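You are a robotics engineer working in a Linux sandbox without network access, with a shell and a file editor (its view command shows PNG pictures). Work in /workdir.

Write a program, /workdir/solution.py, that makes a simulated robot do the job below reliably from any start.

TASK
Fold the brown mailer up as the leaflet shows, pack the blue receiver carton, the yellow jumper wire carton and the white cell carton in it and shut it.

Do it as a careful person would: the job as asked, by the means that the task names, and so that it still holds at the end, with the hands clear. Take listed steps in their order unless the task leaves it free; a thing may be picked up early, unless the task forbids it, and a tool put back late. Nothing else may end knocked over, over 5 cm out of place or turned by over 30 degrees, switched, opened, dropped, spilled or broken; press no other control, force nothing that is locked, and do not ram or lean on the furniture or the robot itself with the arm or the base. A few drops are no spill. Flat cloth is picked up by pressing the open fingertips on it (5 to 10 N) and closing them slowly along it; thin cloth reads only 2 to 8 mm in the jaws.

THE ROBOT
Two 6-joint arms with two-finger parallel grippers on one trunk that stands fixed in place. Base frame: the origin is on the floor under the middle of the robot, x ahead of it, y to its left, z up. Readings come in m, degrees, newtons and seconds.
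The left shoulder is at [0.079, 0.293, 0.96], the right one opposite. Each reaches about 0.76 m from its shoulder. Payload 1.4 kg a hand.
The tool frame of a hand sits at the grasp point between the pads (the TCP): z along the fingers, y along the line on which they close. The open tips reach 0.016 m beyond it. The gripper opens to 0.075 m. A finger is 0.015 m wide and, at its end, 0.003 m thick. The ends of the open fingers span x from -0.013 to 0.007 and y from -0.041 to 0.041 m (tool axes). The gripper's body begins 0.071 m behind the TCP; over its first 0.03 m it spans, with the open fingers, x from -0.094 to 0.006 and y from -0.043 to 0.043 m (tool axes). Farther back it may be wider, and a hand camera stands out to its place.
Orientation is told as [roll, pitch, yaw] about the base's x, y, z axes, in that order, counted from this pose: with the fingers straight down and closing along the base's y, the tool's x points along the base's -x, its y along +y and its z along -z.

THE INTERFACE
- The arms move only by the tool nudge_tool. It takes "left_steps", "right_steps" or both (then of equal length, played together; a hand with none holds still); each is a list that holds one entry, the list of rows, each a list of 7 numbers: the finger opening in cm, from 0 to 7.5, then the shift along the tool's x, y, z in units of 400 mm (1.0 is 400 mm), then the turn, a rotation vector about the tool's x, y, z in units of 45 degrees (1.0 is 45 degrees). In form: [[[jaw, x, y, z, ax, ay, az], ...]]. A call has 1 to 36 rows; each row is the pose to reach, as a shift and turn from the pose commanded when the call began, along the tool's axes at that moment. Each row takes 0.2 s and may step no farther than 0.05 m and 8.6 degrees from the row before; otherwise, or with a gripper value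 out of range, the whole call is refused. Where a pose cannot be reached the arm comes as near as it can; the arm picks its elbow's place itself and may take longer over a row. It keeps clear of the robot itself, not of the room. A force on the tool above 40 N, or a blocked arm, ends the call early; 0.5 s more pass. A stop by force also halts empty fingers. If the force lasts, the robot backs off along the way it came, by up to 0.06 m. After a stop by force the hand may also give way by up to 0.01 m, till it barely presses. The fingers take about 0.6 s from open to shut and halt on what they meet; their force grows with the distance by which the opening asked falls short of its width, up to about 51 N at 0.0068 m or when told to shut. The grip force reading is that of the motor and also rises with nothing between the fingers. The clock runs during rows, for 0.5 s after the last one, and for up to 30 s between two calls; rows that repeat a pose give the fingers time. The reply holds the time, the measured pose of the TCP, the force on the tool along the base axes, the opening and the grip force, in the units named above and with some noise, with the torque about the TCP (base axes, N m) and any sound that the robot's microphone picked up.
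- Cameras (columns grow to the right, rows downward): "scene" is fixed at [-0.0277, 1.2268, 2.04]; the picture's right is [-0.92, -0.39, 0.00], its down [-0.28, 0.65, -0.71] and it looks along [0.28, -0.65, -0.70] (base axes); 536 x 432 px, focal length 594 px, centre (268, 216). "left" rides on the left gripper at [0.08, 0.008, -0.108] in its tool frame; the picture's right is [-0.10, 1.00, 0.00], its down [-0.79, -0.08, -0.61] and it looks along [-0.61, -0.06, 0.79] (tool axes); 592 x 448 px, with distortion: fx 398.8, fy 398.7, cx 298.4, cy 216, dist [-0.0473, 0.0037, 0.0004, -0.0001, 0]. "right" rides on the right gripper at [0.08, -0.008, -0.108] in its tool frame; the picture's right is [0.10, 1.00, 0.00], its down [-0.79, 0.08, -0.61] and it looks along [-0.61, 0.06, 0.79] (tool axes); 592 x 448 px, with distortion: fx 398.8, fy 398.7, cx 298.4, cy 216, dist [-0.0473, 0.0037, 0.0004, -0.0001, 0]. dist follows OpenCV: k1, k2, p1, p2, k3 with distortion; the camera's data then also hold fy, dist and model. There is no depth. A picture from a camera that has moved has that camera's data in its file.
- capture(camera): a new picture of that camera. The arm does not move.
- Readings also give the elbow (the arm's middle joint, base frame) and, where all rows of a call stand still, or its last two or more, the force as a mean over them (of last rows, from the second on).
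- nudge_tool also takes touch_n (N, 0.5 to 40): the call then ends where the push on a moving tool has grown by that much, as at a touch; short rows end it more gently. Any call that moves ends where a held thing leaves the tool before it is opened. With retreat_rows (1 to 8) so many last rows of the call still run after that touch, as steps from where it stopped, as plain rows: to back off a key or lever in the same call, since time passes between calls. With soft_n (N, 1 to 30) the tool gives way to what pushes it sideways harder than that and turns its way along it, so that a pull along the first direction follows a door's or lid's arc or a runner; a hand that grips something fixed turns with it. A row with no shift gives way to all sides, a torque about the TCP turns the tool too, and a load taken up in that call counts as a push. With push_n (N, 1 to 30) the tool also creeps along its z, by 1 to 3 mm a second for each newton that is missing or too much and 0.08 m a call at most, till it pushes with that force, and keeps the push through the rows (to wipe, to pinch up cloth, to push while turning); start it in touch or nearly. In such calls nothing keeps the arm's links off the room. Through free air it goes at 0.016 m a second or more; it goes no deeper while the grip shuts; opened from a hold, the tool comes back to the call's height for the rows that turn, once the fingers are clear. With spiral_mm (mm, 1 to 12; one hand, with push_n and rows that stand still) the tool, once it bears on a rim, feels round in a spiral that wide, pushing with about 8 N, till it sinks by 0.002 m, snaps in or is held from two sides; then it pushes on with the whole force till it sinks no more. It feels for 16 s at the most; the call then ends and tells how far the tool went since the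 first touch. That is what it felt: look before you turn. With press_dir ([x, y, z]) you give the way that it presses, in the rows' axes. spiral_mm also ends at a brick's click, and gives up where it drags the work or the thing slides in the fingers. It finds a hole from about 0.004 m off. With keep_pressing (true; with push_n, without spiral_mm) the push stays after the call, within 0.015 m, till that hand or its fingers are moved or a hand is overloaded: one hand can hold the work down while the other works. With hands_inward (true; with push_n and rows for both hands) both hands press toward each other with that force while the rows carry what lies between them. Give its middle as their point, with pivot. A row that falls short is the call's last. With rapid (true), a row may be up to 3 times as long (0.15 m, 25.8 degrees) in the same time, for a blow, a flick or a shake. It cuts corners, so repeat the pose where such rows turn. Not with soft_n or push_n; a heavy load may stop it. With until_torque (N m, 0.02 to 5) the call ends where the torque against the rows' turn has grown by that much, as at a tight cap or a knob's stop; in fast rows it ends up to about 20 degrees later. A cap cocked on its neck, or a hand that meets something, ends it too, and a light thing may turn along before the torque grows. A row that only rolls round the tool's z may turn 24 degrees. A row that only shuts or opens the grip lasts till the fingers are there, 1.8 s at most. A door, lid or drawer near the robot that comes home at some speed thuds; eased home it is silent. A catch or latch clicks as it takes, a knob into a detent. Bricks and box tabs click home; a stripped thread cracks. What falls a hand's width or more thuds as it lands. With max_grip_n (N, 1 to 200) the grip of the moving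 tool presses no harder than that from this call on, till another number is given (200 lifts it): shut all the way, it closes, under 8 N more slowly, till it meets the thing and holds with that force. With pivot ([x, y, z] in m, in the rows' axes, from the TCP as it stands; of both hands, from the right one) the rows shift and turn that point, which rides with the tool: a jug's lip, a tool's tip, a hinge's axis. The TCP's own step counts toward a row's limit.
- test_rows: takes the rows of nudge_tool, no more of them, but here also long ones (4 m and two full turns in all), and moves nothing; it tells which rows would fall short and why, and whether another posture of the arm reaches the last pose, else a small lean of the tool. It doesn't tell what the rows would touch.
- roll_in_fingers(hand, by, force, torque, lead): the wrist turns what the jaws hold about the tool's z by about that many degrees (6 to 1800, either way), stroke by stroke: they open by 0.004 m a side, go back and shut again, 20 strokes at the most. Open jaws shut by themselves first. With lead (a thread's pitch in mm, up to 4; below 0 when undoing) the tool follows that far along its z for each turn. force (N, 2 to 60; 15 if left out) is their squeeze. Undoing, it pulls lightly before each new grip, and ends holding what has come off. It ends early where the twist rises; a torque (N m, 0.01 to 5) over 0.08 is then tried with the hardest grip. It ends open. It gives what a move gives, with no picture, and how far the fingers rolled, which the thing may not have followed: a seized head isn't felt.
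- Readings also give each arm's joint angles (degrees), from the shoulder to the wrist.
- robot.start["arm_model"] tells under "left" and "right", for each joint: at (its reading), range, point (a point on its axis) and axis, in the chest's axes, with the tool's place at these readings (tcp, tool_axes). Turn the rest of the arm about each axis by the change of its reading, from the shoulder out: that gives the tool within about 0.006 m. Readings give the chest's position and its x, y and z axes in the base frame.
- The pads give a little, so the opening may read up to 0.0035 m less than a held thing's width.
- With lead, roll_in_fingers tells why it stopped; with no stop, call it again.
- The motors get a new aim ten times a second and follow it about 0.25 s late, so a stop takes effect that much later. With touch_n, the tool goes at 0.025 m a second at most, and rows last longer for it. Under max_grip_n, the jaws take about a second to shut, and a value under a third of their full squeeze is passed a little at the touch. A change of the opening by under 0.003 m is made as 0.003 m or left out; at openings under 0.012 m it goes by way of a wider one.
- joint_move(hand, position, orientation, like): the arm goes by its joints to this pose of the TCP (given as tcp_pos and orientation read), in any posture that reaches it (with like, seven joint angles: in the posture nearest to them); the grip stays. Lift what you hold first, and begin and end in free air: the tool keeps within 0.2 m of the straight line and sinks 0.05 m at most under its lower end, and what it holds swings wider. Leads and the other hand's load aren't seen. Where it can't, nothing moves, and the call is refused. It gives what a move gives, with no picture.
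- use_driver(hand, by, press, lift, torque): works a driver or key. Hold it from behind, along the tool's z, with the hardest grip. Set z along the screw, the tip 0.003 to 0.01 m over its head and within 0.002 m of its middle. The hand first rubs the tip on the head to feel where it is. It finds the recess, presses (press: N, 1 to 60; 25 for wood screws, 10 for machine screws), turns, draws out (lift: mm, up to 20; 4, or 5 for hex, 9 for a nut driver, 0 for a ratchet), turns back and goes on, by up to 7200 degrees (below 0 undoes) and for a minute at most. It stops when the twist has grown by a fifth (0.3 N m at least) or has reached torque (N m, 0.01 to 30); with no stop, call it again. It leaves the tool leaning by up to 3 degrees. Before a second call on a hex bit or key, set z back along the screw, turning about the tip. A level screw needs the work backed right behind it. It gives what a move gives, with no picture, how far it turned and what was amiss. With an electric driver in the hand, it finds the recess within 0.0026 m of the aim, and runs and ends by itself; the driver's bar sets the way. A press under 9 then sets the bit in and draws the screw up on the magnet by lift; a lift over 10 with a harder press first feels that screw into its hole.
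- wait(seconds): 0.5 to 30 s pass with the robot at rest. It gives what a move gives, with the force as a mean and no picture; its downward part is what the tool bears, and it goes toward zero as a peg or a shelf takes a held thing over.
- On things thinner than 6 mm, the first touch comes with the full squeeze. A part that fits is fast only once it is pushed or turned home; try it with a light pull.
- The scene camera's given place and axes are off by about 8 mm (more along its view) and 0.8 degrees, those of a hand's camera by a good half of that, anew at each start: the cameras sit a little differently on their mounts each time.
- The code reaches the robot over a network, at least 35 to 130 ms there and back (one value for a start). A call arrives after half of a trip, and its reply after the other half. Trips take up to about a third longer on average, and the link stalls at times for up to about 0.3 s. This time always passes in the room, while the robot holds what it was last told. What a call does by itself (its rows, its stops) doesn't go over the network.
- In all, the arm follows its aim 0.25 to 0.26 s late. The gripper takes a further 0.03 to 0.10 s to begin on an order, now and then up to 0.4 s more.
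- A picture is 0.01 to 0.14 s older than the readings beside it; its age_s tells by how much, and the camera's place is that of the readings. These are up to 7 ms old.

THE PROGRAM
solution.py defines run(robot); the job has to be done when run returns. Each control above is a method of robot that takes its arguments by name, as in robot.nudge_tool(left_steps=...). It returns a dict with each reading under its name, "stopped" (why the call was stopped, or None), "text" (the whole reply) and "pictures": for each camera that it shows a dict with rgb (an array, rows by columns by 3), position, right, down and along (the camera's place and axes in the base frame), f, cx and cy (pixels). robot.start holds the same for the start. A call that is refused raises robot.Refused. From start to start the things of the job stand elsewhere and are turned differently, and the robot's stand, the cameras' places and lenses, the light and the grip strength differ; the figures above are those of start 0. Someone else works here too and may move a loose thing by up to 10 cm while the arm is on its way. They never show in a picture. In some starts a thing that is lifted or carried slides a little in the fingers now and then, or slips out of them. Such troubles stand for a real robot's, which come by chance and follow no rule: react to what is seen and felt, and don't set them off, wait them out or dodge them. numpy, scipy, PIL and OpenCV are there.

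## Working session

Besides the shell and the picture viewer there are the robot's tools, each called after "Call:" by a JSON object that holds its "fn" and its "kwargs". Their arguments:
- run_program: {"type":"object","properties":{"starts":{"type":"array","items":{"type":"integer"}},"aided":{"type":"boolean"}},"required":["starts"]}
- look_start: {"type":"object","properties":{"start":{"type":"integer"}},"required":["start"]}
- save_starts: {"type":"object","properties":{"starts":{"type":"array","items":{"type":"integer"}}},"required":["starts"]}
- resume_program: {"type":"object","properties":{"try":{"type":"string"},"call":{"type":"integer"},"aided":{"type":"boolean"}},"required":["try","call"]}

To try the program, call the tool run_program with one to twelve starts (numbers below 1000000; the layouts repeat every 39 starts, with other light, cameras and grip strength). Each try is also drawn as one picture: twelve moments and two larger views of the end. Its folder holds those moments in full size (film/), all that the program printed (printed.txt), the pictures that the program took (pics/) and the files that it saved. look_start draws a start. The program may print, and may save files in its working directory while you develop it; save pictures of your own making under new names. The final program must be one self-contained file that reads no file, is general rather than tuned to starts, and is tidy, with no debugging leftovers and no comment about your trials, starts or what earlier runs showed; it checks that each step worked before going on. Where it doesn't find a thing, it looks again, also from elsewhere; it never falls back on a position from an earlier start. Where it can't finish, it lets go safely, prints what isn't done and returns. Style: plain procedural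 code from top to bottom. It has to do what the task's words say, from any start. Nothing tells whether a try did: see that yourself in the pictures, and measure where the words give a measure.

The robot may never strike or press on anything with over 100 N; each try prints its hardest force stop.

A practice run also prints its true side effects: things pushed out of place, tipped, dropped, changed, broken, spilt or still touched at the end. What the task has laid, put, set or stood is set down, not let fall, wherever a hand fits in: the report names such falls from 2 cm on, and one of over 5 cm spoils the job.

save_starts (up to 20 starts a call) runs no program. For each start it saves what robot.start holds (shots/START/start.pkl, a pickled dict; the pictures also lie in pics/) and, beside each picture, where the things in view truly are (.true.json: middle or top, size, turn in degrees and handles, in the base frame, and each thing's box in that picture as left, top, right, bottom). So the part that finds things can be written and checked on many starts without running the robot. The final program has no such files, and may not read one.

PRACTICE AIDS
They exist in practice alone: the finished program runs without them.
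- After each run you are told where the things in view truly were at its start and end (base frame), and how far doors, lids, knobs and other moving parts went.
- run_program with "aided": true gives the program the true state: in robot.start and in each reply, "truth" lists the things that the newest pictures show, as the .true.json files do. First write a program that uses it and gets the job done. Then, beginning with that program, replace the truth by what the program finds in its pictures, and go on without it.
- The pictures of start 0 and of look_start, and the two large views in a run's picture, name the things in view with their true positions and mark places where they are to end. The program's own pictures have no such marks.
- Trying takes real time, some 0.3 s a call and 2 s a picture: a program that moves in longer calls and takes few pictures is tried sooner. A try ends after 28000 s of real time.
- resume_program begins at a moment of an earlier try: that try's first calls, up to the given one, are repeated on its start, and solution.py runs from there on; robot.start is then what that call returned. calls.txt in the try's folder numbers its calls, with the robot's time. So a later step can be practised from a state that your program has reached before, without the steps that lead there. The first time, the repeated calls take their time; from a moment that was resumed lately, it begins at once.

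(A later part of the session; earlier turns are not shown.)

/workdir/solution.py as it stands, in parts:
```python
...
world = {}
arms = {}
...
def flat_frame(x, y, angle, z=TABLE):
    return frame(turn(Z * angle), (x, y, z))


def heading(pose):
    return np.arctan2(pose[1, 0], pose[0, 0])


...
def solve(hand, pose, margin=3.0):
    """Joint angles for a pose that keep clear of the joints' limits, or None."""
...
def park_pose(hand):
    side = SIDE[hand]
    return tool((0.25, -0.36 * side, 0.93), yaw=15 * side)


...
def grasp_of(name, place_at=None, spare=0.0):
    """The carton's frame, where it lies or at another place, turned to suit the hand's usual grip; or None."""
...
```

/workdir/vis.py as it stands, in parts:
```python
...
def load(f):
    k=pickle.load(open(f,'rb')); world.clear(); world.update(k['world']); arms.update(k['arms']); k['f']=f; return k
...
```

View /workdir/v/b.png

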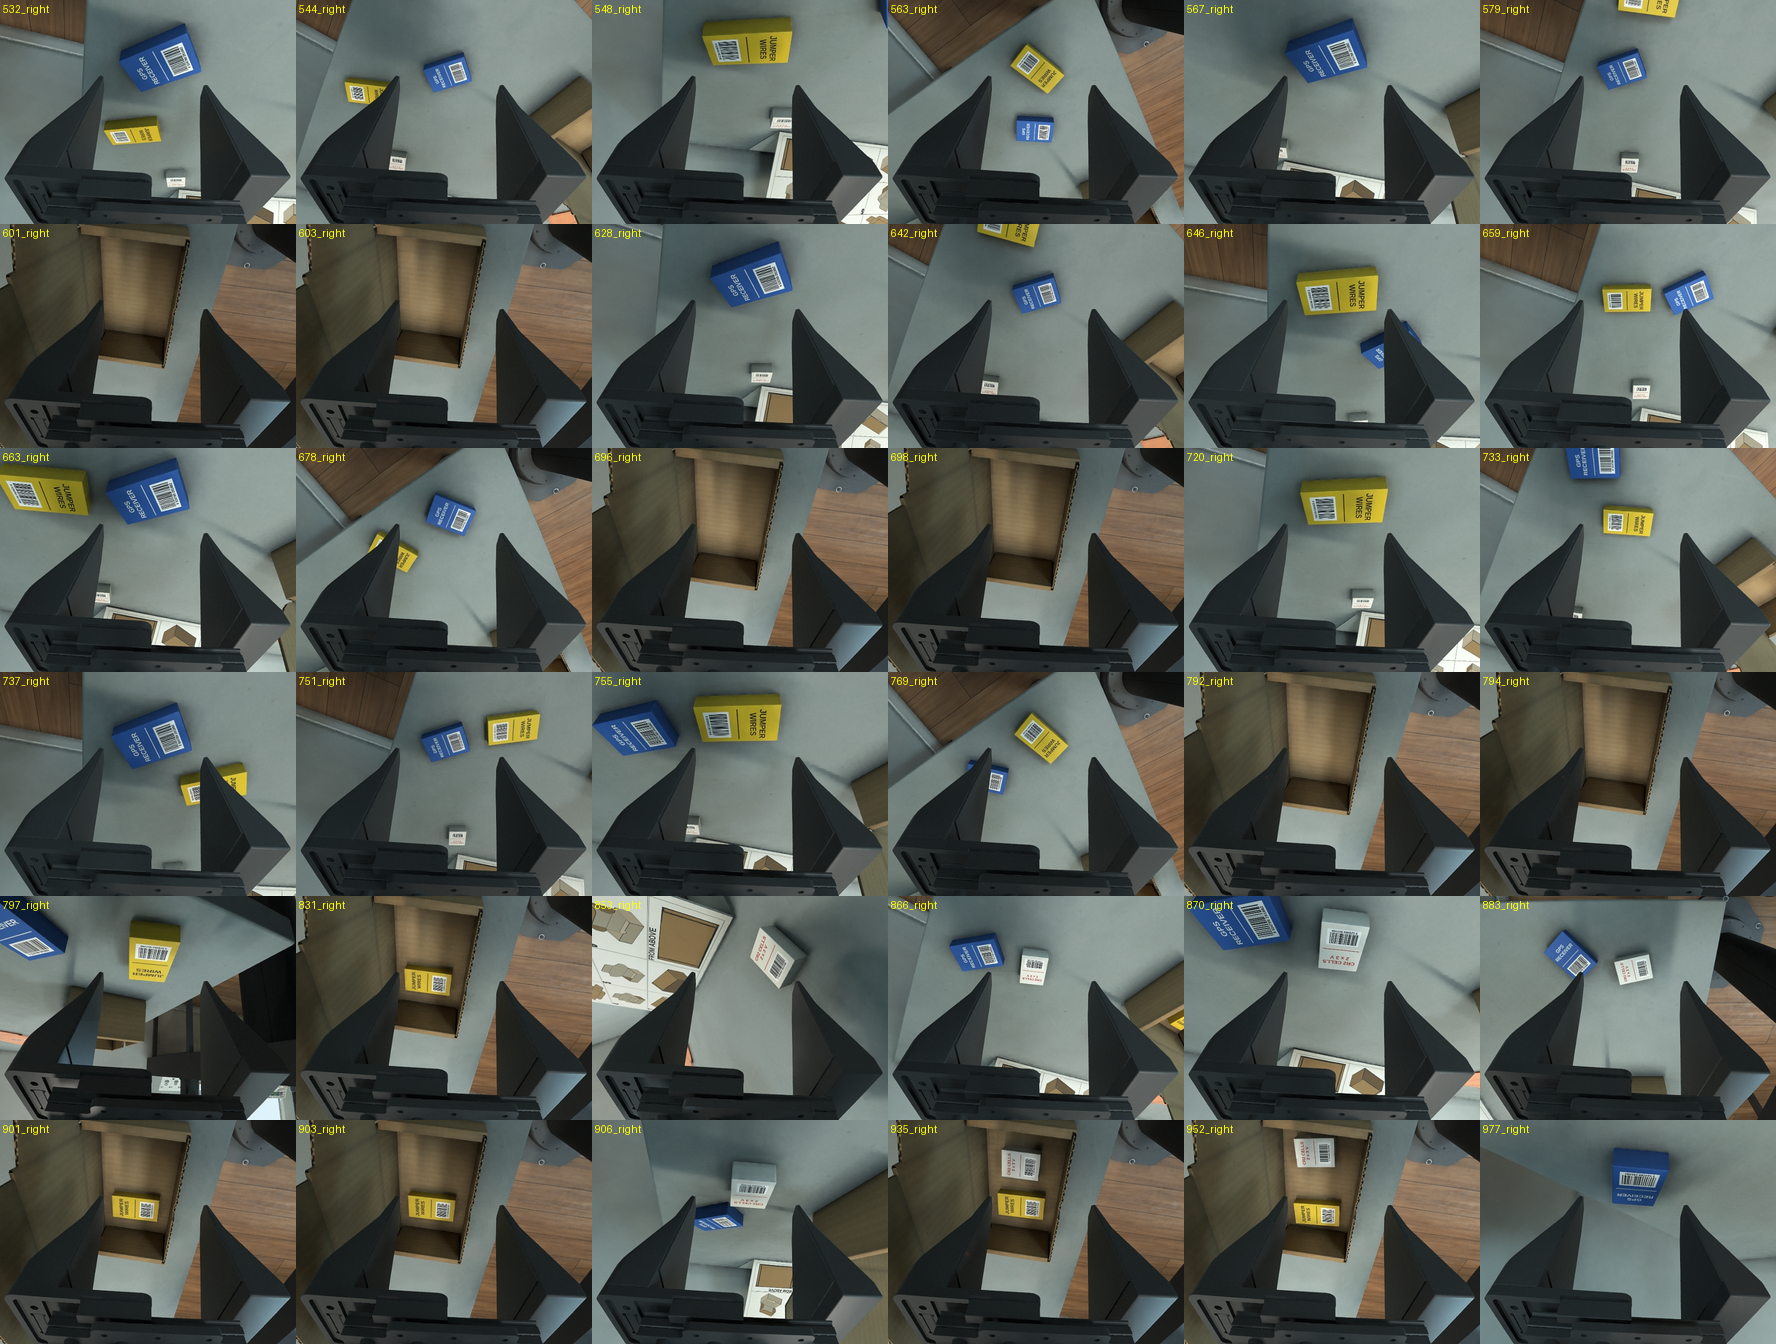

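View /workdir/v/a.png

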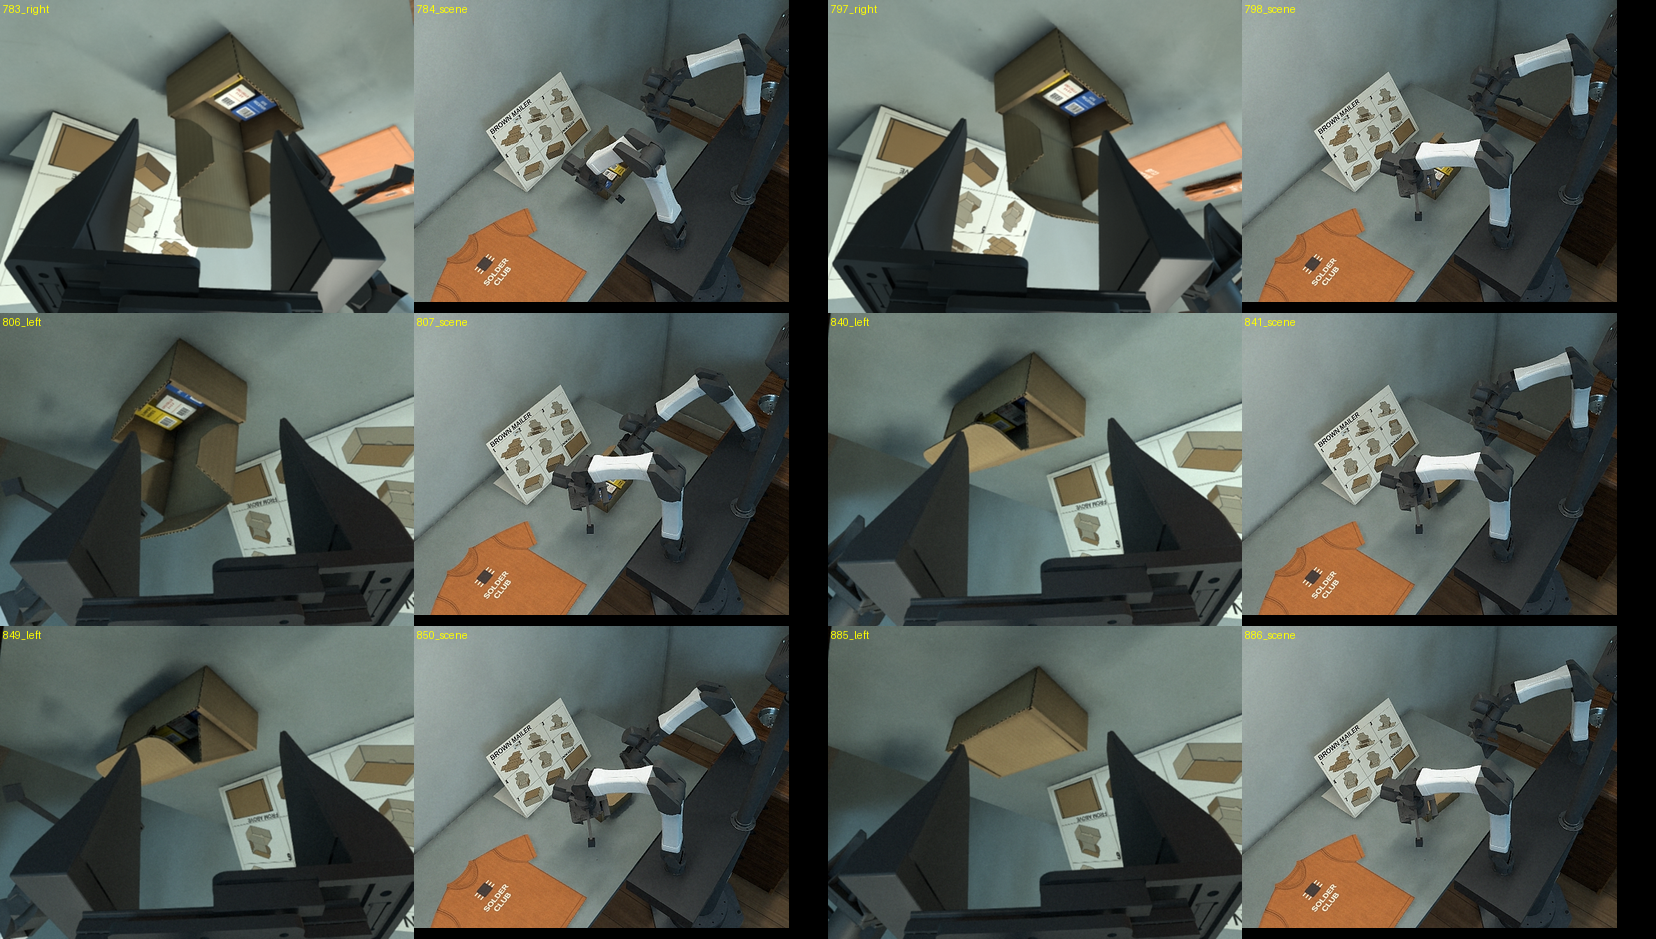

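```bash
cd /workdir; sed -n 1,330p src/f_pack.py
```

```text
# ------------------------------------------------------ moving the cartons

GRIP = tool((-0.001, 0, 0.007), 0, -33)
SHORTFALL = np.array([0.003, 0.003, 0.0])  # by which the soft arm misses a place that it presses on
PACKING_PLACE = np.array([0.42, 0.07])
ASIDE = np.array([0.42, 0.21])
CORNERS = np.array([(1, 1, 0), (-1, 1, 0), (-1, -1, 0), (1, -1, 0)])


def footprint(name, pose):
    length, width, _ = CARTONS[name]
    return place(pose, CORNERS * (length, width, 0) / 2)[:, :2]


def room_from(polygons, point):
    """How far a point lies outside the nearest of some polygons."""
    return -max([cv2.pointPolygonTest(np.float32(corners), (float(point[0]), float(point[1])), True)
                 for corners in polygons] + [-1.0])


def outline_at(box):
    return place(box, np.c_[OUTLINE, np.zeros(len(OUTLINE))])[:, :2]


def viewing_pose(point):
    """A pose from which the right hand's camera looks down at a point of the table, or None."""
    for pitch in (10, 0, -10, 20, -20, -30):
        for yaw in (0, 30, -30, 60):
            pose = looking_pose("right", np.r_[point, TABLE], 0.3, bearing("right", point) + yaw, pitch)
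            corners = place(pose, hand_corners())
            if (corners[:, 2].min() > TABLE + 0.06 and corners[:, 0].max() < 0.62 + 0.5 * max(0, -point[1])
                    and fits("right", pose) and room_for(pose, 0.075) > 0.02):
                return pose
    return None


def find_cartons(*names):
    """Looks for cartons where they were last, then over the table from place to place."""
    missing, last = list(names), [world["cartons"][name][:2, 3] for name in names if name in world["cartons"]]
    places = [np.array((x, y)) for y in (-0.12, -0.22, 0.0, 0.12, 0.24) for x in (0.33, 0.5, 0.66, 0.23)]
    for point in last + sorted(places, key=lambda point: np.linalg.norm(point - last[0]) if last else 0):
        pose = viewing_pose(point)
        if pose is None:
            continue
        travel_round("right", pose)
        go("right", pose, jaw=0.075, rest=3)
        view = take("right")
        for name in list(missing):
            found = spot_carton(view, name, point, 0.17)
            if found is not None and room_from([walls_outline()], found[:2, 3]) > 0:
                world["cartons"][name] = found
                missing.remove(name)
        if not missing:
            return
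    raise Unfinished(f"the {missing[0]} carton isn't found")


def dragging_pose(point, twist):
    """The shut fingertips at a point, with the wrist leaning so that the elbow stays bent; or None.
    Without a twist, only a slight lean keeps the pads on the carton."""
    distance = np.linalg.norm((point - arms["right"]["point"][0])[:2])
    yaw = (bearing("right", point) - twist / 6) * np.clip((distance - 0.3) / 0.2, 0, 1)
    for lean in (0, 5, -5, 10, -10, 15, -15, 30, 45):
        pitch = np.interp(distance, (0.3, 0.5, 0.7), (0, -20, -55)) + lean
        pose = tool(point, yaw, pitch) @ frame(spin(Z, twist))
        lowest = place(pose, np.vstack([GRIPPER_BODY, GRIPPER_CAMERA]))[:, 2].min()
        if (twist or pitch > -37) and pitch < 37 and lowest > TABLE + 0.014 and can_press("right", pose, -3 * Z):
            return pose @ frame(origin=(np.clip(0.06 * pose[2, 0], -0.006, 0.005), 0, 0))
    return None


def drag_path(name, goal):
    """Poses that slide a carton to a place; a far carton is pressed nearer to the arm than at its middle."""
    begin = world["cartons"][name][:3, 3] + CARTONS[name][2] * Z
    step, home = np.r_[goal - begin[:2], 0], unit((arms["right"]["point"][0] - begin) * (1, 1, 0))
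    for offset in (-0.006 * unit(step + 1e-9), 0.004 * home, 0.012 * home):
        for twist in (0, -90):
            path = [dragging_pose(begin + share * step + offset, twist) for share in np.linspace(0, 1, 5)]
            if all(pose is not None for pose in path):
                return path
    raise Unfinished(f"the {name} carton is out of reach")


def lower(pose):
    """Takes the right hand straight down to a pose."""
    go("right", shifted(pose, 0.02 * Z), speed=0.08, rest=1)
    settle("right")
    go("right", pose, speed=0.03, rest=2)


def touch_down(pose, press):
    """Lowers the right hand from just over a pose till it bears on something; tells how much higher that is than the pose."""
    go("right", shifted(pose, 0.012 * Z), speed=0.08, rest=1)
    settle("right")
    rise = 0.0
    for _ in range(3):
        go("right", (shifted(pose, rise * Z), -press * Z), speed=0.01, rest=2)
        rise, before = (true_pose("right") - pose)[2, 3], rise
        if rise > before - 0.002:
            break
    log("touch", round(rise * 1000, 1))
    return rise


def look_closely(name):
    """Corrects a carton's place by a picture from close by; tells whether it is there, and else finds it anew."""
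    found = spot_carton(take("right"), name, world["cartons"][name][:2, 3], 0.025, TABLE + 0.002 * np.arange(-5, 3))
    if found is None:
        go("right", shifted(arms["right"]["goal"], 0.05 * Z))
        find_cartons(name)
        return False
    world["cartons"][name] = flat_frame(*found[:2, 3], heading(found))
    return True


def hovering(pose):
    return shifted(backed_off(pose, 0.02), (0.012 + 0.04 * abs(pose[2, 1])) * Z)


def drag(name, goal):
    """Slides a carton over the table under the shut fingertips and finds it there; tells whether it lay as expected."""
    path = drag_path(name, goal)
    log("drag", name, path[0][:3, 3], path[-1][:3, 3])
    planned, step = world["cartons"][name], (path[-1] - path[0])[:3, 3]
    travel_round("right", shifted(path[0], 0.07 * Z), 0.0)
    go("right", hovering(path[0]))
    go("right", hovering(path[0]), jaw=0.075, rest=4)
    if not look_closely(name):
        return False
    path = [shifted(pose, (world["cartons"][name] - planned)[:3, 3]) for pose in path]
    go("right", shifted(path[0], 0.03 * Z), jaw=0.0, rest=4)
    rise = touch_down(path[0], 4) * Z
    go("right", *[(shifted(pose, rise), 2 * unit(step + 1e-9) - 4 * Z) for pose in path], speed=0.06, rest=2)
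    go("right", (shifted(path[-1], rise), -Z), shifted(path[-1], 0.025 * Z), speed=0.06)
    go("right", shifted(path[-1], 0.07 * Z))
    world["cartons"][name] = shifted(world["cartons"][name], step)
    find_cartons(name)
    return True


def passes(begins, ends, points, room):
    """Whether straight ways keep so much room from points, or at least come no nearer to them."""
    step, offset = ends - begins, points - begins
    share = np.clip((step * offset).sum(-1) / ((step ** 2).sum(-1) + 1e-9), 0, 1)
    nearest = np.linalg.norm(offset - share[..., None] * step, axis=-1)
    return nearest >= np.minimum(room, np.linalg.norm(offset, axis=-1) - 0.002)


def free_places():
    """Where the cartons lie, then the places on the right of the table to which one may be slid."""
    xs = np.arange(max(world["near"] + 0.04, 0.25), min(world["far"] - 0.02, 0.67), 0.02)
    ys = np.arange(world["right"], 0.0, 0.02)
    return np.array([pose[:2, 3] for pose in world["cartons"].values()] + [(x, y) for x in xs for y in ys])


def plan_drags(places, suits, outline):
    """The fewest drags (carton, place), past the others and an outline, after which each carton's place suits it."""
    names = list(world["cartons"])
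    suits = np.array([suits[name] for name in names])
    radii = np.array([np.hypot(*CARTONS[name][:2]) / 2 for name in names])
    rim = np.vstack([np.linspace(a, b, 2 + int(np.linalg.norm(b - a) / 0.02)) for a, b in zip(outline, np.roll(outline, 1, 0))])
    ways = np.array([passes(begin, places[:, None], rim, 0.038).all(1) for begin in places])
    ways &= cdist(places, places) > 0.015
    ways[:, :len(names)] = False
    for share in (1.0, 0.8, 0.5):
        series = np.arange(len(names))[None, None]
        for _ in range(5):
            last, longer = series[:, -1], []
            for moved in range(len(names)):
                free = ways[last[:, moved]]
                for other in np.delete(np.arange(len(names)), moved):
                    room, lying = share * (radii[moved] + radii[other]), places[last[:, other], None]
                    free &= passes(places[last[:, moved], None], places, lying, room)
                    free &= np.linalg.norm(places - lying, axis=-1) > room + 0.01
                rows, goals = np.nonzero(free)
                state = last[rows]
                state[:, moved] = goals
                longer.append(np.concatenate([series[rows], state[:, None]], 1))
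            series = np.vstack(longer)
            lacks = (~suits[np.arange(len(names)), series[:, -1]]).sum(1)
            if np.any(lacks == 0):
                tracks = places[series[lacks == 0]]
                track = tracks[np.linalg.norm(np.diff(tracks, axis=1), axis=-1).sum((1, 2)).argmin()]
                return [(name, b) for before, after in zip(track, track[1:])
                        for name, a, b in zip(names, before, after) if np.any(a != b)]
            series = series[np.argsort(lacks + 1.5 * np.random.default_rng(0).random(len(lacks)))[:3000]]
    return []


def clear_cartons():
    """Slides every carton out of the room that the mailer and the hands need for the folding."""
    x, y = world["place"]
    needed = [outline_at(box) for box in turning_path(world["box"], 13)]
    needed.append(np.array([(x - 0.12, y), (x - 0.2, y - 0.1), (x - 0.1, y - 0.22), (x + 0.16, y - 0.22),
                            (x + 0.24, y - 0.1), (x + 0.2, y)]))
    for _ in range(12):
        clear = [min(room_from(needed, corner) for corner in footprint(*item)) > 0.004 for item in world["cartons"].items()]
        if all(clear):
            return
        places = free_places()
        suits = clear + [room_from(needed, point) > 0.048 for point in places[len(clear):]]
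        drags = plan_drags(places, dict.fromkeys(world["cartons"], suits), outline_at(world["box"]))
        if not drags:
            break
        drag(*drags[0])
    raise Unfinished("there is no room to fold the mailer")


def walls_outline():
    return place(world["box"], CORNERS * (0.0925, 0.056, 0))[:, :2]


def grasp_of(name, place_at=None, spare=0.0):
    """The carton's frame, where it lies or at another place, turned to suit the hand's usual grip; or None."""
    lying = world["cartons"][name]
    others = [footprint(*item) for item in world["cartons"].items() if item[0] != name and place_at is None]
    lying = lying if place_at is None else flat_frame(*place_at, heading(lying))
    for half in sorted((0, 180), key=lambda half: abs(wrap(heading(lying) + np.radians(half - 45)))):
        carton = lying @ frame(spin(Z, half))
        poses = [shifted(carton @ GRIP, (ahead, 0, height)) for height in (0, 0.045, 0.09) for ahead in {-spare, spare}]
        tips = place(carton, [(0, side * (CARTONS[name][1] / 2 + 0.013), 0) for side in (1, -1)])
        if (min(room_from(others, tip) for tip in tips) > 0.008 + spare
                and all(fits("right", pose, 6 + 400 * spare) and room_for(pose, 0.075) > 0.01 + spare for pose in poses)):
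            return carton
    return None


def in_hand():
    return bool(world["carrying"]) and abs(world["reply"]["right_grip_width"] - CARTONS[world["carrying"]][1]) < 0.006


def check_grip():
    if not in_hand():
        raise Hindered("the carton isn't in the hand")


def pick(name, carton):
    """Takes a carton from the table, unless a close look shows that it lies badly for that."""
    travel_round("right", shifted(carton @ GRIP, 0.09 * Z), 0.075)
    go("right", carton @ shifted(GRIP, (-0.015, 0, 0.035)), rest=2)
    if not look_closely(name):
        return
    if grasp_of(name) is None:
        go("right", shifted(arms["right"]["goal"], 0.05 * Z))
        return
    pose = grasp_of(name) @ GRIP
    go("right", shifted(pose, 0.035 * Z), shifted(pose, 0.02 * Z), jaw=CARTONS[name][1] + 0.022, rest=1)
    pose = shifted(pose, touch_down(shifted(pose, -0.004 * Z), 2) * Z)
    go("right", pose, speed=0.03, rest=1)
    settle("right")
    world.update(carrying=name, taken_at=pose)
    pinch("right", pose, 20)
    log("picked", name, world["reply"]["right_grip_width"])
    check_grip()
    go("right", shifted(pose, 0.09 * Z), speed=0.12)
    check_grip()


def in_mailer(across, up):
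    """The grip of a carton over the mailer's floor; higher up it keeps away from the lid."""
    ahead = np.interp(up, (0.012, 0.07, 0.09), (0.006, -0.008, -0.035))
    return bench_of() @ frame(origin=(ahead, across, BOARD + up)) @ GRIP


def enter(across):
    travel_round("right", in_mailer(across, 0.09), None if world["carrying"] else 0.0, rest=1)
    go("right", in_mailer(across, 0.075), speed=0.08, rest=1)
    settle("right")


def free_spot(name):
    """Where across the mailer there is most room for a carton, and how much is left beside it there."""
    def room(across):
        return min([max(span.min() - across, across - span.max()) for span in spans] + [1.0])

    spans = [footprint(other, pose)[:, 1] for other, pose in world["packed"].items()]
    half = CARTONS[name][1] / 2
    across = max(np.linspace(0.051 - half, half - 0.051, 65), key=room)
    return across, room(across) - half


def set_down(name):
    """Lowers the carton in the hand on the mailer's floor and lets go of it."""
    across = world.pop("gap", free_spot(name)[0])
    enter(across)
    check_grip()
    if len(world["packed"]) < 2:
        world["floor"] = min(0.006, touch_down(shifted(in_mailer(across, 0), SHORTFALL), 2.5))
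    else:
        lower(in_mailer(across, world["floor"] - 0.002))
    mark("down", "right", ("right",))
    world["carrying"] = None
    rise = (true_pose("right") - in_mailer(across, 0))[2, 3]
    rise, slack = (rise, 0.02) if rise > 0.011 else (world["floor"], 0.004)
    go("right", in_mailer(across, rise), jaw=CARTONS[name][1] + slack, rest=3)
    go("right", *[in_mailer(across, up) for up in (max(rise, 0.03), 0.07, 0.09)], speed=0.08)


def make_room(name):
    """Opens the fingers between the cartons in the mailer to make room for another."""
    across = np.clip(free_spot(name)[0], -0.033, 0.02)
    floor = bench_of() @ tool((0.019, across, BOARD + world["floor"] + 0.006), 0, -41)
    enter(across)
    lower(floor)
    for jaw in (*np.linspace(0.012, CARTONS[name][1] + 0.001, 4), 0.025):
        go("right", floor, jaw=jaw, rest=1)
    go("right", shifted(floor, 0.03 * Z), in_mailer(across, 0.07), in_mailer(across, 0.09), speed=0.1)
    world["gap"] = across


def move_mailer(x, y):
    if not stands_at(x, y, 0.015, 7):
        bring_mailer(x, y, 0.044)
    if gap(arms["left"]["goal"], park_pose("left"))[0] > 1e-4:
        travel_round("left", park_pose("left"))


def bring_near(name):
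    """Slides a carton to where it can be picked up, and others out of its way; tells whether there is a way to do that."""
    places, count = free_places(), len(world["cartons"])
    beside_mailer = (np.arange(len(places)) < count) | (places[:, 1] < PACKING_PLACE[1] - 0.19)
    suits = dict.fromkeys(world["cartons"], beside_mailer)
    suits[name] = [index >= count and beside_mailer[index] and point[0] < 0.52 and grasp_of(name, point, 0.012) is not None
                   for index, point in enumerate(places)]
    drags = plan_drags(places, suits, walls_outline() + ASIDE - world["box"][:2, 3])
    log("plan", drags)
    for moved, goal in drags:
        path = drag_path(moved, goal)
        if (any(room_for(shifted(pose, up * Z), 0.0) < 0.015 for pose in path for up in (0, 0.07))
                or any(room_from([walls_outline()], pose[:2, 3]) < 0.045 for pose in path)
```

```bash
cd /workdir && sed -n 330,428p src/f_pack.py; python3 - <<'EOF'
import json,glob,os
for n in (532,544,548,563,567,579,628,642,646,659,663,678,720,733,737,751,755,769,797):
    d=json.load(open(f'/workdir/runs/150_start488/pics/{n:03d}_right.json'))
    import numpy as np
    p=np.array(d['position']);a=np.array(d['along']); print(n,np.round(p+a*(0.755-p[2])/a[2],3), np.round(p,3))
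EOF
```

```text
                or any(room_from([walls_outline()], pose[:2, 3]) < 0.045 for pose in path)
                or room_for(hovering(path[0]), 0.075) < 0.01):
            move_mailer(*ASIDE)
        if not drag(moved, goal):
            break
    return bool(drags)


def fetch(names):
    """Picks up the first of some cartons that can be got at, or slides it within reach; tells whether there was one."""
    for name in names:
        carton = grasp_of(name, None, 0.004)
        if carton is not None:
            pick(name, carton)
        if carton is not None or bring_near(name):
            return True
    return False


def lay_down(pose):
    """Sets the carton in the hand on the table, with the hand in this pose."""
    travel_round("right", shifted(pose, 0.09 * Z))
    check_grip()
    pose = shifted(pose, touch_down(pose, 2.5) * Z)
    name, world["carrying"] = world["carrying"], None
    go("right", pose, jaw=CARTONS[name][1] + 0.015, rest=3)
    go("right", shifted(pose, 0.09 * Z))


def turn_carton(names):
    """Moves the mailer out of the hand's way, takes a carton and lays it down again, turned so that it is easy to take."""
    move_mailer(*ASIDE)
    for _ in range(4):
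        if world["carrying"] or not fetch(names):
            break
    name = world["carrying"]
    if not name:
        raise Unfinished(f"there is no place at which the {names[0]} carton can be picked up")
    others = [footprint(*item) for item in world["cartons"].items() if item[0] != name]
    spots = [point for point in free_places() if point[1] < PACKING_PLACE[1] - 0.19]
    spot = min(spots, key=lambda point: np.linalg.norm(point - (0.42, -0.15)) + (room_from(others, point) < 0.05))
    world["cartons"][name] = flat_frame(*spot, np.radians(55))
    lay_down(world["cartons"][name] @ GRIP)
    find_cartons(name)


def spot_inside(view, name, least):
    """Notes a carton as packed if a picture shows it in the mailer, on the floor or on others; tells whether it does."""
    for rise, swivel in ((0, 24), (0, 90), (0.01, 90), (0.018, 90)):
        found = spot_carton(view, name, world["box"][:2, 3], 0.075, [TABLE + BOARD + rise], least, swivel)
        if found is not None and room_from([walls_outline()], found[:2, 3]) < -0.012:
            world["packed"][name] = np.linalg.inv(bench_of()) @ found
            world["cartons"].pop(name, None)
            return True
    return False


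def look_inside(unsure=None):
    """Finds the mailer and what lies in it from above; a carton that is not seen there is sought on the table."""
    travel_round("right", bench_of() @ tool((-0.033, -0.052, 0.14), 90, 0, -6), 0.075, rest=2)
    if not locate("right", ()):
        raise Hindered("the mailer isn't where it was")
    view = take("right")
    for name in {*world["packed"], unsure} - {None}:
        spot_inside(view, name, 0.75 if name == "white" else 0.45)
    cartons()
    if unsure in world["cartons"]:
        try:
            find_cartons(unsure)
        except Unfinished:
            if not spot_inside(view, unsure, 0.55):
                raise


def front_end(name):
    return footprint(name, world["packed"][name])[:, 0].min()


def move_back(name):
    """Moves a carton in the mailer out of the tuck's way; one that leans on the front wall is stroked flat."""
    _, width, height = CARTONS[name]
    across, ahead = np.clip(world["packed"][name][1, 3], -0.06, 0.05), bench_of()[:3, 0]
    enter(across)
    if front_end(name) < -0.057:
        begin, end = (bench_of() @ tool((x, across, BOARD + height), 0, pitch) for x, pitch in ((-0.013, -28), (0.012, -35)))
        go("right", shifted(begin, 0.05 * Z), begin, (begin, -3 * Z), (end, -3 * Z), speed=0.04, rest=2)
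    else:
        begin = shifted(in_mailer(across, 0), -0.007 * ahead)
        go("right", in_mailer(across, 0.06), jaw=width + 0.009, rest=2)
        begin = shifted(begin, (touch_down(begin, 2) + 0.002) * Z)
        end = shifted(begin, 0.015 * ahead)
        if abs(pinch("right", begin, 20) - width) < 0.005:
            go("right", shifted(begin, 0.005 * Z), shifted(end, 0.005 * Z), end, speed=0.03, rest=2)
        log("back", name, world["reply"]["right_grip_width"])
        go("right", arms["right"]["goal"], jaw=world["reply"]["right_grip_width"] + 0.006, rest=3)
    go("right", shifted(arms["right"]["goal"], 0.03 * Z), in_mailer(across, 0.075), in_mailer(across, 0.09), speed=0.08)


def pack():
532 [ 0.504 -0.134  0.755] [ 0.352 -0.182  0.894]
544 [ 0.513 -0.023  0.755] [ 0.358 -0.144  1.011]
548 [ 0.674 -0.104  0.755] [ 0.454 -0.189  0.866]
563 [ 0.433 -0.097  0.755] [ 0.372 -0.224  1.031]
567 [ 0.526 -0.01   0.755] [ 0.369 -0.112  0.887]
579 [ 0.559 -0.092  0.755] [ 0.389 -0.187  1.01 ]
628 [ 0.582 -0.11   0.755] [ 0.409 -0.183  0.884]
642 [ 0.514 -0.023  0.755] [ 0.361 -0.142  1.011]
646 [ 0.451 -0.137  0.755] [ 0.312 -0.174  0.901]
659 [ 0.558 -0.114  0.755] [ 0.385 -0.203  1.01 ]
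663 [ 0.538 -0.017  0.755] [ 0.375 -0.119  0.887]
678 [ 0.436 -0.099  0.755] [ 0.372 -0.226  1.031]
720 [ 0.581 -0.123  0.755] [ 0.411 -0.19   0.882]
733 [ 0.489 -0.024  0.755] [ 0.341 -0.145  1.009]
737 [ 0.448 -0.138  0.755] [ 0.309 -0.173  0.901]
751 [ 0.563 -0.112  0.755] [ 0.388 -0.202  1.012]
755 [ 0.515 -0.019  0.755] [ 0.358 -0.114  0.889]
769 [ 0.434 -0.099  0.755] [ 0.372 -0.225  1.03 ]
797 [ 0.364 -0.066  0.755] [ 0.467 -0.287  0.843]
```

```bash
cd /workdir && grep -n "^plan\|^drag\|^picked\|^CK" runs/141_start449/log.txt | cut -c1-200; cp solution.py /tmp/keep_solution.py; cmp solution.py final_v4.py; cat > /tmp/t.py <<'EOF'
import pickle,sys,json,numpy as np
sys.path.insert(0,'/workdir')
import importlib.util
sp=importlib.util.spec_from_file_location('S','/workdir/final_v4.py');S=importlib.util.module_from_spec(sp);sp.loader.exec_module(S)
n,w,a=pickle.load(open('/workdir/runs/141_start449/ck_left.pkl','rb'))
S.world.update(w);S.arms.update(a)
print({k:w[k] for k in ('near','far','right','place')},{k:(np.round(v[:2,3],3),round(np.degrees(S.heading(v)))) for k,v in w['cartons'].items()})
b=S.world['box'].copy(); S.world['box']=S.flat_frame(*S.PACKING_PLACE,-np.pi/2)
S.arms['left']['goal']=S.park_pose('left'); S.arms['left']['q']=S.solve('left',S.park_pose('left'))
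for name,hs in (('blue',(52,40,65)),('yellow',(29,))):
  for h in hs:
    S.world['cartons']={name:S.flat_frame(0.5,-0.1,np.radians(h))}
    print(name,h)
    for y in np.arange(-0.06,-0.2,-0.02):
        print('%.2f'%y,''.join('#' if S.grasp_of(name,(x,y),0.012) is not None else '+' if S.grasp_of(name,(x,y),0.004) is not None else '.' for x in np.arange(0.3,0.62,0.02)))
EOF
timeout 200 python3 /tmp/t.py
```

```text
14:CK found 39
15:drag yellow [ 0.5764 -0.1191  0.7588] [ 0.5694 -0.1427  0.7585]
18:drag blue [ 0.4418 -0.0608  0.7585] [ 0.4478 -0.1427  0.7582]
34:CK placed 107
41:CK back 150
48:CK front 184
61:CK ears+ 259
70:CK lifted+ 286
79:CK astride+ 319
86:CK right 333
97:CK ears- 390
102:CK lifted- 405
110:CK astride- 434
118:CK left 448
123:plan []
124:plan []
125:plan [('white', array([ 0.6425, -0.03  ])), ('blue', array([ 0.4225, -0.15  ])), ('white', array([ 0.5025, -0.15  ]))]
126:drag white [ 0.7105 -0.0319  0.758 ] [ 0.6485 -0.0302  0.758 ]
134:drag blue [ 0.4626 -0.1438  0.7583] [ 0.4342 -0.148   0.758 ]
142:drag white [ 0.6528 -0.0222  0.758 ] [ 0.5071 -0.1461  0.758 ]
152:plan []
153:plan []
158:picked white 0.0355
167:plan []
168:plan []
174:picked blue 0.041
189:picked blue 0.041
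209:plan []
212:plan [('yellow', array([ 0.5025, -0.13  ]))]
213:drag yellow [ 0.6601 -0.1165  0.756 ] [ 0.5085 -0.1295  0.756 ]
222:picked yellow 0.0375
240:picked yellow 0.0375
254:CK packed 839
271:CK wings 922
282:CK tuck 955
292:CK shut 997
293:CK parked 999
{'near': np.float64(0.3624960303766761), 'far': np.float64(0.7347502142973648), 'right': -0.15, 'place': array([0.42, 0.1 ])} {'blue': (array([ 0.451, -0.146]), -47), 'yellow': (array([ 0.654, -0.117]), -58), 'white': (array([ 0.704, -0.032]), 25)}
blue 52
-0.06 .#+...........+#
-0.08 .##++.........+#
-0.10 .#####++.....+##
-0.12 .######++...+###
-0.14 .########+++####
-0.16 .###############
-0.18 .###############
-0.20 .###############
blue 40
-0.06 ..+............+
-0.08 ..#+..........+#
-0.10 ..##+++......++#
-0.12 ..######....+###
-0.14 ..######+..+####
-0.16 ..##############
-0.18 ..##############
-0.20 ..##############
blue 65
-0.06 ##++..........++
-0.08 ####+.........#+
-0.10 ######+......+##
-0.12 ########++...###
-0.14 ################
-0.16 ################
-0.18 ################
-0.20 ################
yellow 29
-0.06 ...............+
-0.08 ...............+
-0.10 ...++++.......+#
-0.12 ...####+.....###
-0.14 ...#####+..+####
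-0.16 ...#############
-0.18 ...#############
-0.20 ...#############
```

```bash
cd /workdir && cmp solution.py final_v4.py && echo same
```

```text
same
```

Call:
{"fn": "run_program", "kwargs": {"starts": [499,500,501,502,503,504,505,506,507,508,509,510], "aided": false}}

```text
start 499: the program ran to its end; ended at 1760 s after 810 calls; force stops 0; side effects: none; picture: runs/151_start499/film.png
truly, at the start (base frame, m): brown mailer middle [0.426, 0.21, 0.741], turned 35.0 degrees; blue receiver carton middle [0.318, -0.034, 0.748], turned 93.0 degrees; brown mailer inside top [0.424, 0.214, 0.743], turned 35.0 degrees; yellow jumper wire carton middle [0.399, -0.125, 0.748], turned -51.0 degrees; white cell carton middle [0.486, -0.119, 0.749], turned 3.0 degrees; brown mailer left back ear middle [0.287, 0.215, 0.741], turned to 0.0 degrees (shut 90.0, open 0.0); brown mailer left outer wall middle [0.326, 0.14, 0.741], turned to -0.0 degrees (shut 90.0, open 0.0); brown mailer left wall top middle [0.298, 0.119, 0.741], turned to 0.0 degrees (shut 90.0, open 0.0); brown mailer left inner wall middle [0.27, 0.1, 0.741], turned to 0.0 degrees (shut 90.0, open 0.0); brown mailer left lid wing middle [0.244, 0.289, 0.741], turned to 0.0 degrees (shut 90.0, open 0.0); brown mailer left front ear middle [0.384, 0.077, 0.741], turned to -0.0 degrees (shut 90.0, open 0.0); brown mailer back wall middle [0.376, 0.28, 0.741], turned to -0.0 degrees (shut 90.0, open 0.0); brown mailer lid middle [0.328, 0.349, 0.741], turned to -0.0 degrees (shut 90.0, open 0.0); brown mailer front wall middle [0.475, 0.141, 0.741], turned to 0.0 degrees (shut 90.0, open 0.0); brown mailer tuck flap middle [0.282, 0.414, 0.741], turned to 0.0 degrees (shut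 90.0, open 0.0); brown mailer right back ear middle [0.468, 0.343, 0.741], turned to 0.0 degrees (shut 90.0, open 0.0)
truly, at the end (base frame, m): brown mailer middle [0.435, 0.152, 0.741], turned -86.0 degrees; brown mailer left wall top middle [0.429, 0.239, 0.805], turned to 85.0 degrees (shut 90.0, open 0.0); brown mailer left outer wall middle [0.429, 0.242, 0.773], turned to 89.6 degrees (shut 90.0, open 0.0); brown mailer left lid wing middle [0.431, 0.231, 0.779], turned to 89.1 degrees (shut 90.0, open 0.0); brown mailer left inner wall middle [0.43, 0.235, 0.774], turned to 94.3 degrees (shut 90.0, open 0.0); brown mailer front wall middle [0.381, 0.148, 0.773], turned to 89.4 degrees (shut 90.0, open 0.0); brown mailer tuck flap middle [0.384, 0.148, 0.772], turned to 88.2 degrees (shut 90.0, open 0.0); brown mailer lid middle [0.435, 0.152, 0.802], turned to 91.4 degrees (shut 90.0, open 0.0); brown mailer back wall middle [0.488, 0.155, 0.773], turned to 91.0 degrees (shut 90.0, open 0.0); brown mailer right wall top middle [0.441, 0.064, 0.805], turned to 80.2 degrees (shut 90.0, open 0.0); brown mailer right inner wall middle [0.44, 0.068, 0.775], turned to 99.1 degrees (shut 90.0, open 0.0); brown mailer right outer wall middle [0.441, 0.061, 0.773], turned to 89.6 degrees (shut 90.0, open 0.0); top left desk drawer middle [0.001, -0.406, 0.618], slid to 0.0 (shut 0.0, open 0.33)
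truly, parts that move: brown mailer left back ear turns from 90 (shut) to 0 (open) degrees: 0 at the start, -28.1 to 150.2 on the way, 89.5 at the end; brown mailer left outer wall turns from 90 (shut) to 0 (open) degrees: -0 at the start, -0 to 90.4 on the way, 89.6 at the end; brown mailer left wall top turns from 90 (shut) to 0 (open) degrees: 0 at the start, -0.1 to 98.7 on the way, 85 at the end; brown mailer left inner wall turns from 90 (shut) to 0 (open) degrees: 0 at the start, 0 to 106.5 on the way, 94.3 at the end; brown mailer left lid wing turns from 90 (shut) to 0 (open) degrees: 0 at the start, -1 to 149.1 on the way, 89.1 at the end; brown mailer left front ear turns from 90 (shut) to 0 (open) degrees: -0 at the start, -7.9 to 148.5 on the way, 89.5 at the end; brown mailer back wall turns from 90 (shut) to 0 (open) degrees: -0 at the start, -0 to 147.1 on the way, 91 at the end; brown mailer lid turns from 90 (shut) to 0 (open) degrees: -0 at the start, -3.9 to 91.5 on the way, 91.4 at the end
The mailer is folded, packed and shut.

start 500: the program ran to its end; ended at 1746 s after 796 calls; force stops 0; side effects: none; picture: runs/151_start500/film.png
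truly, at the start (base frame, m): brown mailer middle [0.347, 0.192, 0.741], turned -117.0 degrees; blue receiver carton middle [0.376, -0.145, 0.748], turned 114.0 degrees; brown mailer inside top [0.35, 0.19, 0.743], turned -117.0 degrees; yellow jumper wire carton middle [0.53, -0.135, 0.748], turned 46.0 degrees; white cell carton middle [0.593, -0.053, 0.749], turned 124.0 degrees; brown mailer left outer wall middle [0.402, 0.301, 0.741], turned to -0.0 degrees (shut 90.0, open 0.0); brown mailer left front ear middle [0.322, 0.329, 0.741], turned to -0.0 degrees (shut 90.0, open 0.0); brown mailer left wall top middle [0.418, 0.332, 0.741], turned to 0.0 degrees (shut 90.0, open 0.0); brown mailer left back ear middle [0.472, 0.253, 0.741], turned to 0.0 degrees (shut 90.0, open 0.0); brown mailer front wall middle [0.271, 0.23, 0.741], turned to 0.0 degrees (shut 90.0, open 0.0); brown mailer back wall middle [0.423, 0.153, 0.741], turned to -0.0 degrees (shut 90.0, open 0.0); brown mailer left inner wall middle [0.433, 0.363, 0.741], turned to 0.0 degrees (shut 90.0, open 0.0); brown mailer right inner wall middle [0.26, 0.021, 0.741], turned to 0.0 degrees (shut 90.0, open 0.0); brown mailer right wall top middle [0.276, 0.051, 0.741], turned to 0.0 degrees (shut 90.0, open 0.0); brown mailer left lid wing middle [0.544, 0.207, 0.741], turned to 0.0 degrees (shut 90.0, open 0.0); brown mailer right back ear middle [0.371, 0.054, 0.741], turned to 0.0 degrees (shut 90.0, open 0.0)
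truly, at the end (base frame, m): brown mailer middle [0.436, 0.148, 0.741], turned -87.0 degrees; brown mailer left wall top middle [0.432, 0.236, 0.805], turned to 87.4 degrees (shut 90.0, open 0.0); brown mailer left outer wall middle [0.432, 0.239, 0.773], turned to 89.6 degrees (shut 90.0, open 0.0); brown mailer left lid wing middle [0.433, 0.228, 0.779], turned to 89.2 degrees (shut 90.0, open 0.0); brown mailer front wall middle [0.382, 0.146, 0.773], turned to 89.4 degrees (shut 90.0, open 0.0); brown mailer tuck flap middle [0.385, 0.146, 0.772], turned to 88.2 degrees (shut 90.0, open 0.0); brown mailer lid middle [0.437, 0.148, 0.802], turned to 91.4 degrees (shut 90.0, open 0.0); brown mailer back wall middle [0.49, 0.151, 0.773], turned to 91.0 degrees (shut 90.0, open 0.0); brown mailer right wall top middle [0.441, 0.061, 0.804], turned to 93.2 degrees (shut 90.0, open 0.0); brown mailer right lid wing middle [0.442, 0.07, 0.779], turned to 91.9 degrees (shut 90.0, open 0.0); brown mailer right inner wall middle [0.441, 0.065, 0.773], turned to 86.2 degrees (shut 90.0, open 0.0); steel parts dish middle [0.08, -0.67, 0.781], turned 180.0 degrees; brown mailer right outer wall middle [0.441, 0.058, 0.773], turned to 89.6 degrees (shut 90.0, open 0.0)
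truly, parts that move: brown mailer left outer wall turns from 90 (shut) to 0 (open) degrees: -0 at the start, -0 to 90.4 on the way, 89.6 at the end; brown mailer left front ear turns from 90 (shut) to 0 (open) degrees: -0 at the start, -10 to 150.1 on the way, 89.5 at the end; brown mailer left wall top turns from 90 (shut) to 0 (open) degrees: 0 at the start, -0.2 to 98.7 on the way, 87.4 at the end; brown mailer left back ear turns from 90 (shut) to 0 (open) degrees: 0 at the start, -27.9 to 150.6 on the way, 89.5 at the end; brown mailer front wall turns from 90 (shut) to 0 (open) degrees: 0 at the start, 0 to 139.7 on the way, 89.4 at the end; brown mailer back wall turns from 90 (shut) to 0 (open) degrees: -0 at the start, -0 to 147 on the way, 91 at the end; brown mailer left inner wall turns from 90 (shut) to 0 (open) degrees: 0 at the start, 0 to 107.6 on the way, 91.9 at the end; brown mailer right inner wall turns from 90 (shut) to 0 (open) degrees: 0 at the start, -0.1 to 110.3 on the way, 86.2 at the end
The mailer is folded, packed and shut.

start 501: the program ran to its end; ended at 1692 s after 766 calls; force stops 0; side effects: none; picture: runs/151_start501/film.png
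truly, at the start (base frame, m): brown mailer middle [0.386, 0.097, 0.741], turned -27.0 degrees; blue receiver carton middle [0.316, -0.149, 0.748], turned -125.0 degrees; brown mailer inside top [0.388, 0.1, 0.743], turned -27.0 degrees; yellow jumper wire carton middle [0.471, -0.127, 0.748], turned 8.0 degrees; white cell carton middle [0.63, -0.096, 0.749], turned -13.0 degrees; brown mailer left back ear middle [0.326, 0.222, 0.741], turned to 0.0 degrees (shut 90.0, open 0.0); brown mailer back wall middle [0.425, 0.173, 0.741], turned to -0.0 degrees (shut 90.0, open 0.0); brown mailer left outer wall middle [0.277, 0.153, 0.741], turned to -0.0 degrees (shut 90.0, open 0.0); brown mailer left wall top middle [0.246, 0.169, 0.741], turned to -0.0 degrees (shut 90.0, open 0.0); brown mailer left lid wing middle [0.373, 0.295, 0.741], turned to 0.0 degrees (shut 90.0, open 0.0); brown mailer lid middle [0.464, 0.247, 0.741], turned to -0.0 degrees (shut 90.0, open 0.0); brown mailer left inner wall middle [0.216, 0.185, 0.741], turned to -0.0 degrees (shut 90.0, open 0.0); brown mailer front wall middle [0.347, 0.021, 0.741], turned to 0.0 degrees (shut 90.0, open 0.0); brown mailer left front ear middle [0.249, 0.073, 0.741], turned to -0.0 degrees (shut 90.0, open 0.0); brown mailer right front ear middle [0.446, -0.029, 0.741], turned to -0.0 degrees (shut 90.0, open 0.0); brown mailer right back ear middle [0.524, 0.12, 0.741], turned to 0.0 degrees (shut 90.0, open 0.0)
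truly, at the end (base frame, m): brown mailer left wall top middle [0.432, 0.24, 0.804], turned to 90.5 degrees (shut 90.0, open 0.0); brown mailer left outer wall middle [0.432, 0.244, 0.773], turned to 89.6 degrees (shut 90.0, open 0.0); brown mailer left lid wing middle [0.434, 0.23, 0.779], turned to 95.4 degrees (shut 90.0, open 0.0); brown mailer front wall middle [0.382, 0.15, 0.773], turned to 89.4 degrees (shut 90.0, open 0.0); brown mailer tuck flap middle [0.385, 0.15, 0.772], turned to 88.1 degrees (shut 90.0, open 0.0); brown mailer lid middle [0.437, 0.153, 0.802], turned to 91.4 degrees (shut 90.0, open 0.0); steel parts dish middle [0.13, -0.62, 0.781], turned 180.0 degrees; brown mailer back wall middle [0.49, 0.155, 0.773], turned to 91.0 degrees (shut 90.0, open 0.0); brown mailer right wall top middle [0.441, 0.065, 0.805], turned to 81.3 degrees (shut 90.0, open 0.0); brown mailer right inner wall middle [0.441, 0.069, 0.775], turned to 97.9 degrees (shut 90.0, open 0.0); brown mailer right outer wall middle [0.441, 0.062, 0.773], turned to 89.6 degrees (shut 90.0, open 0.0); top left desk drawer middle [0.001, -0.406, 0.618], slid to 0.0 (shut 0.0, open 0.33)
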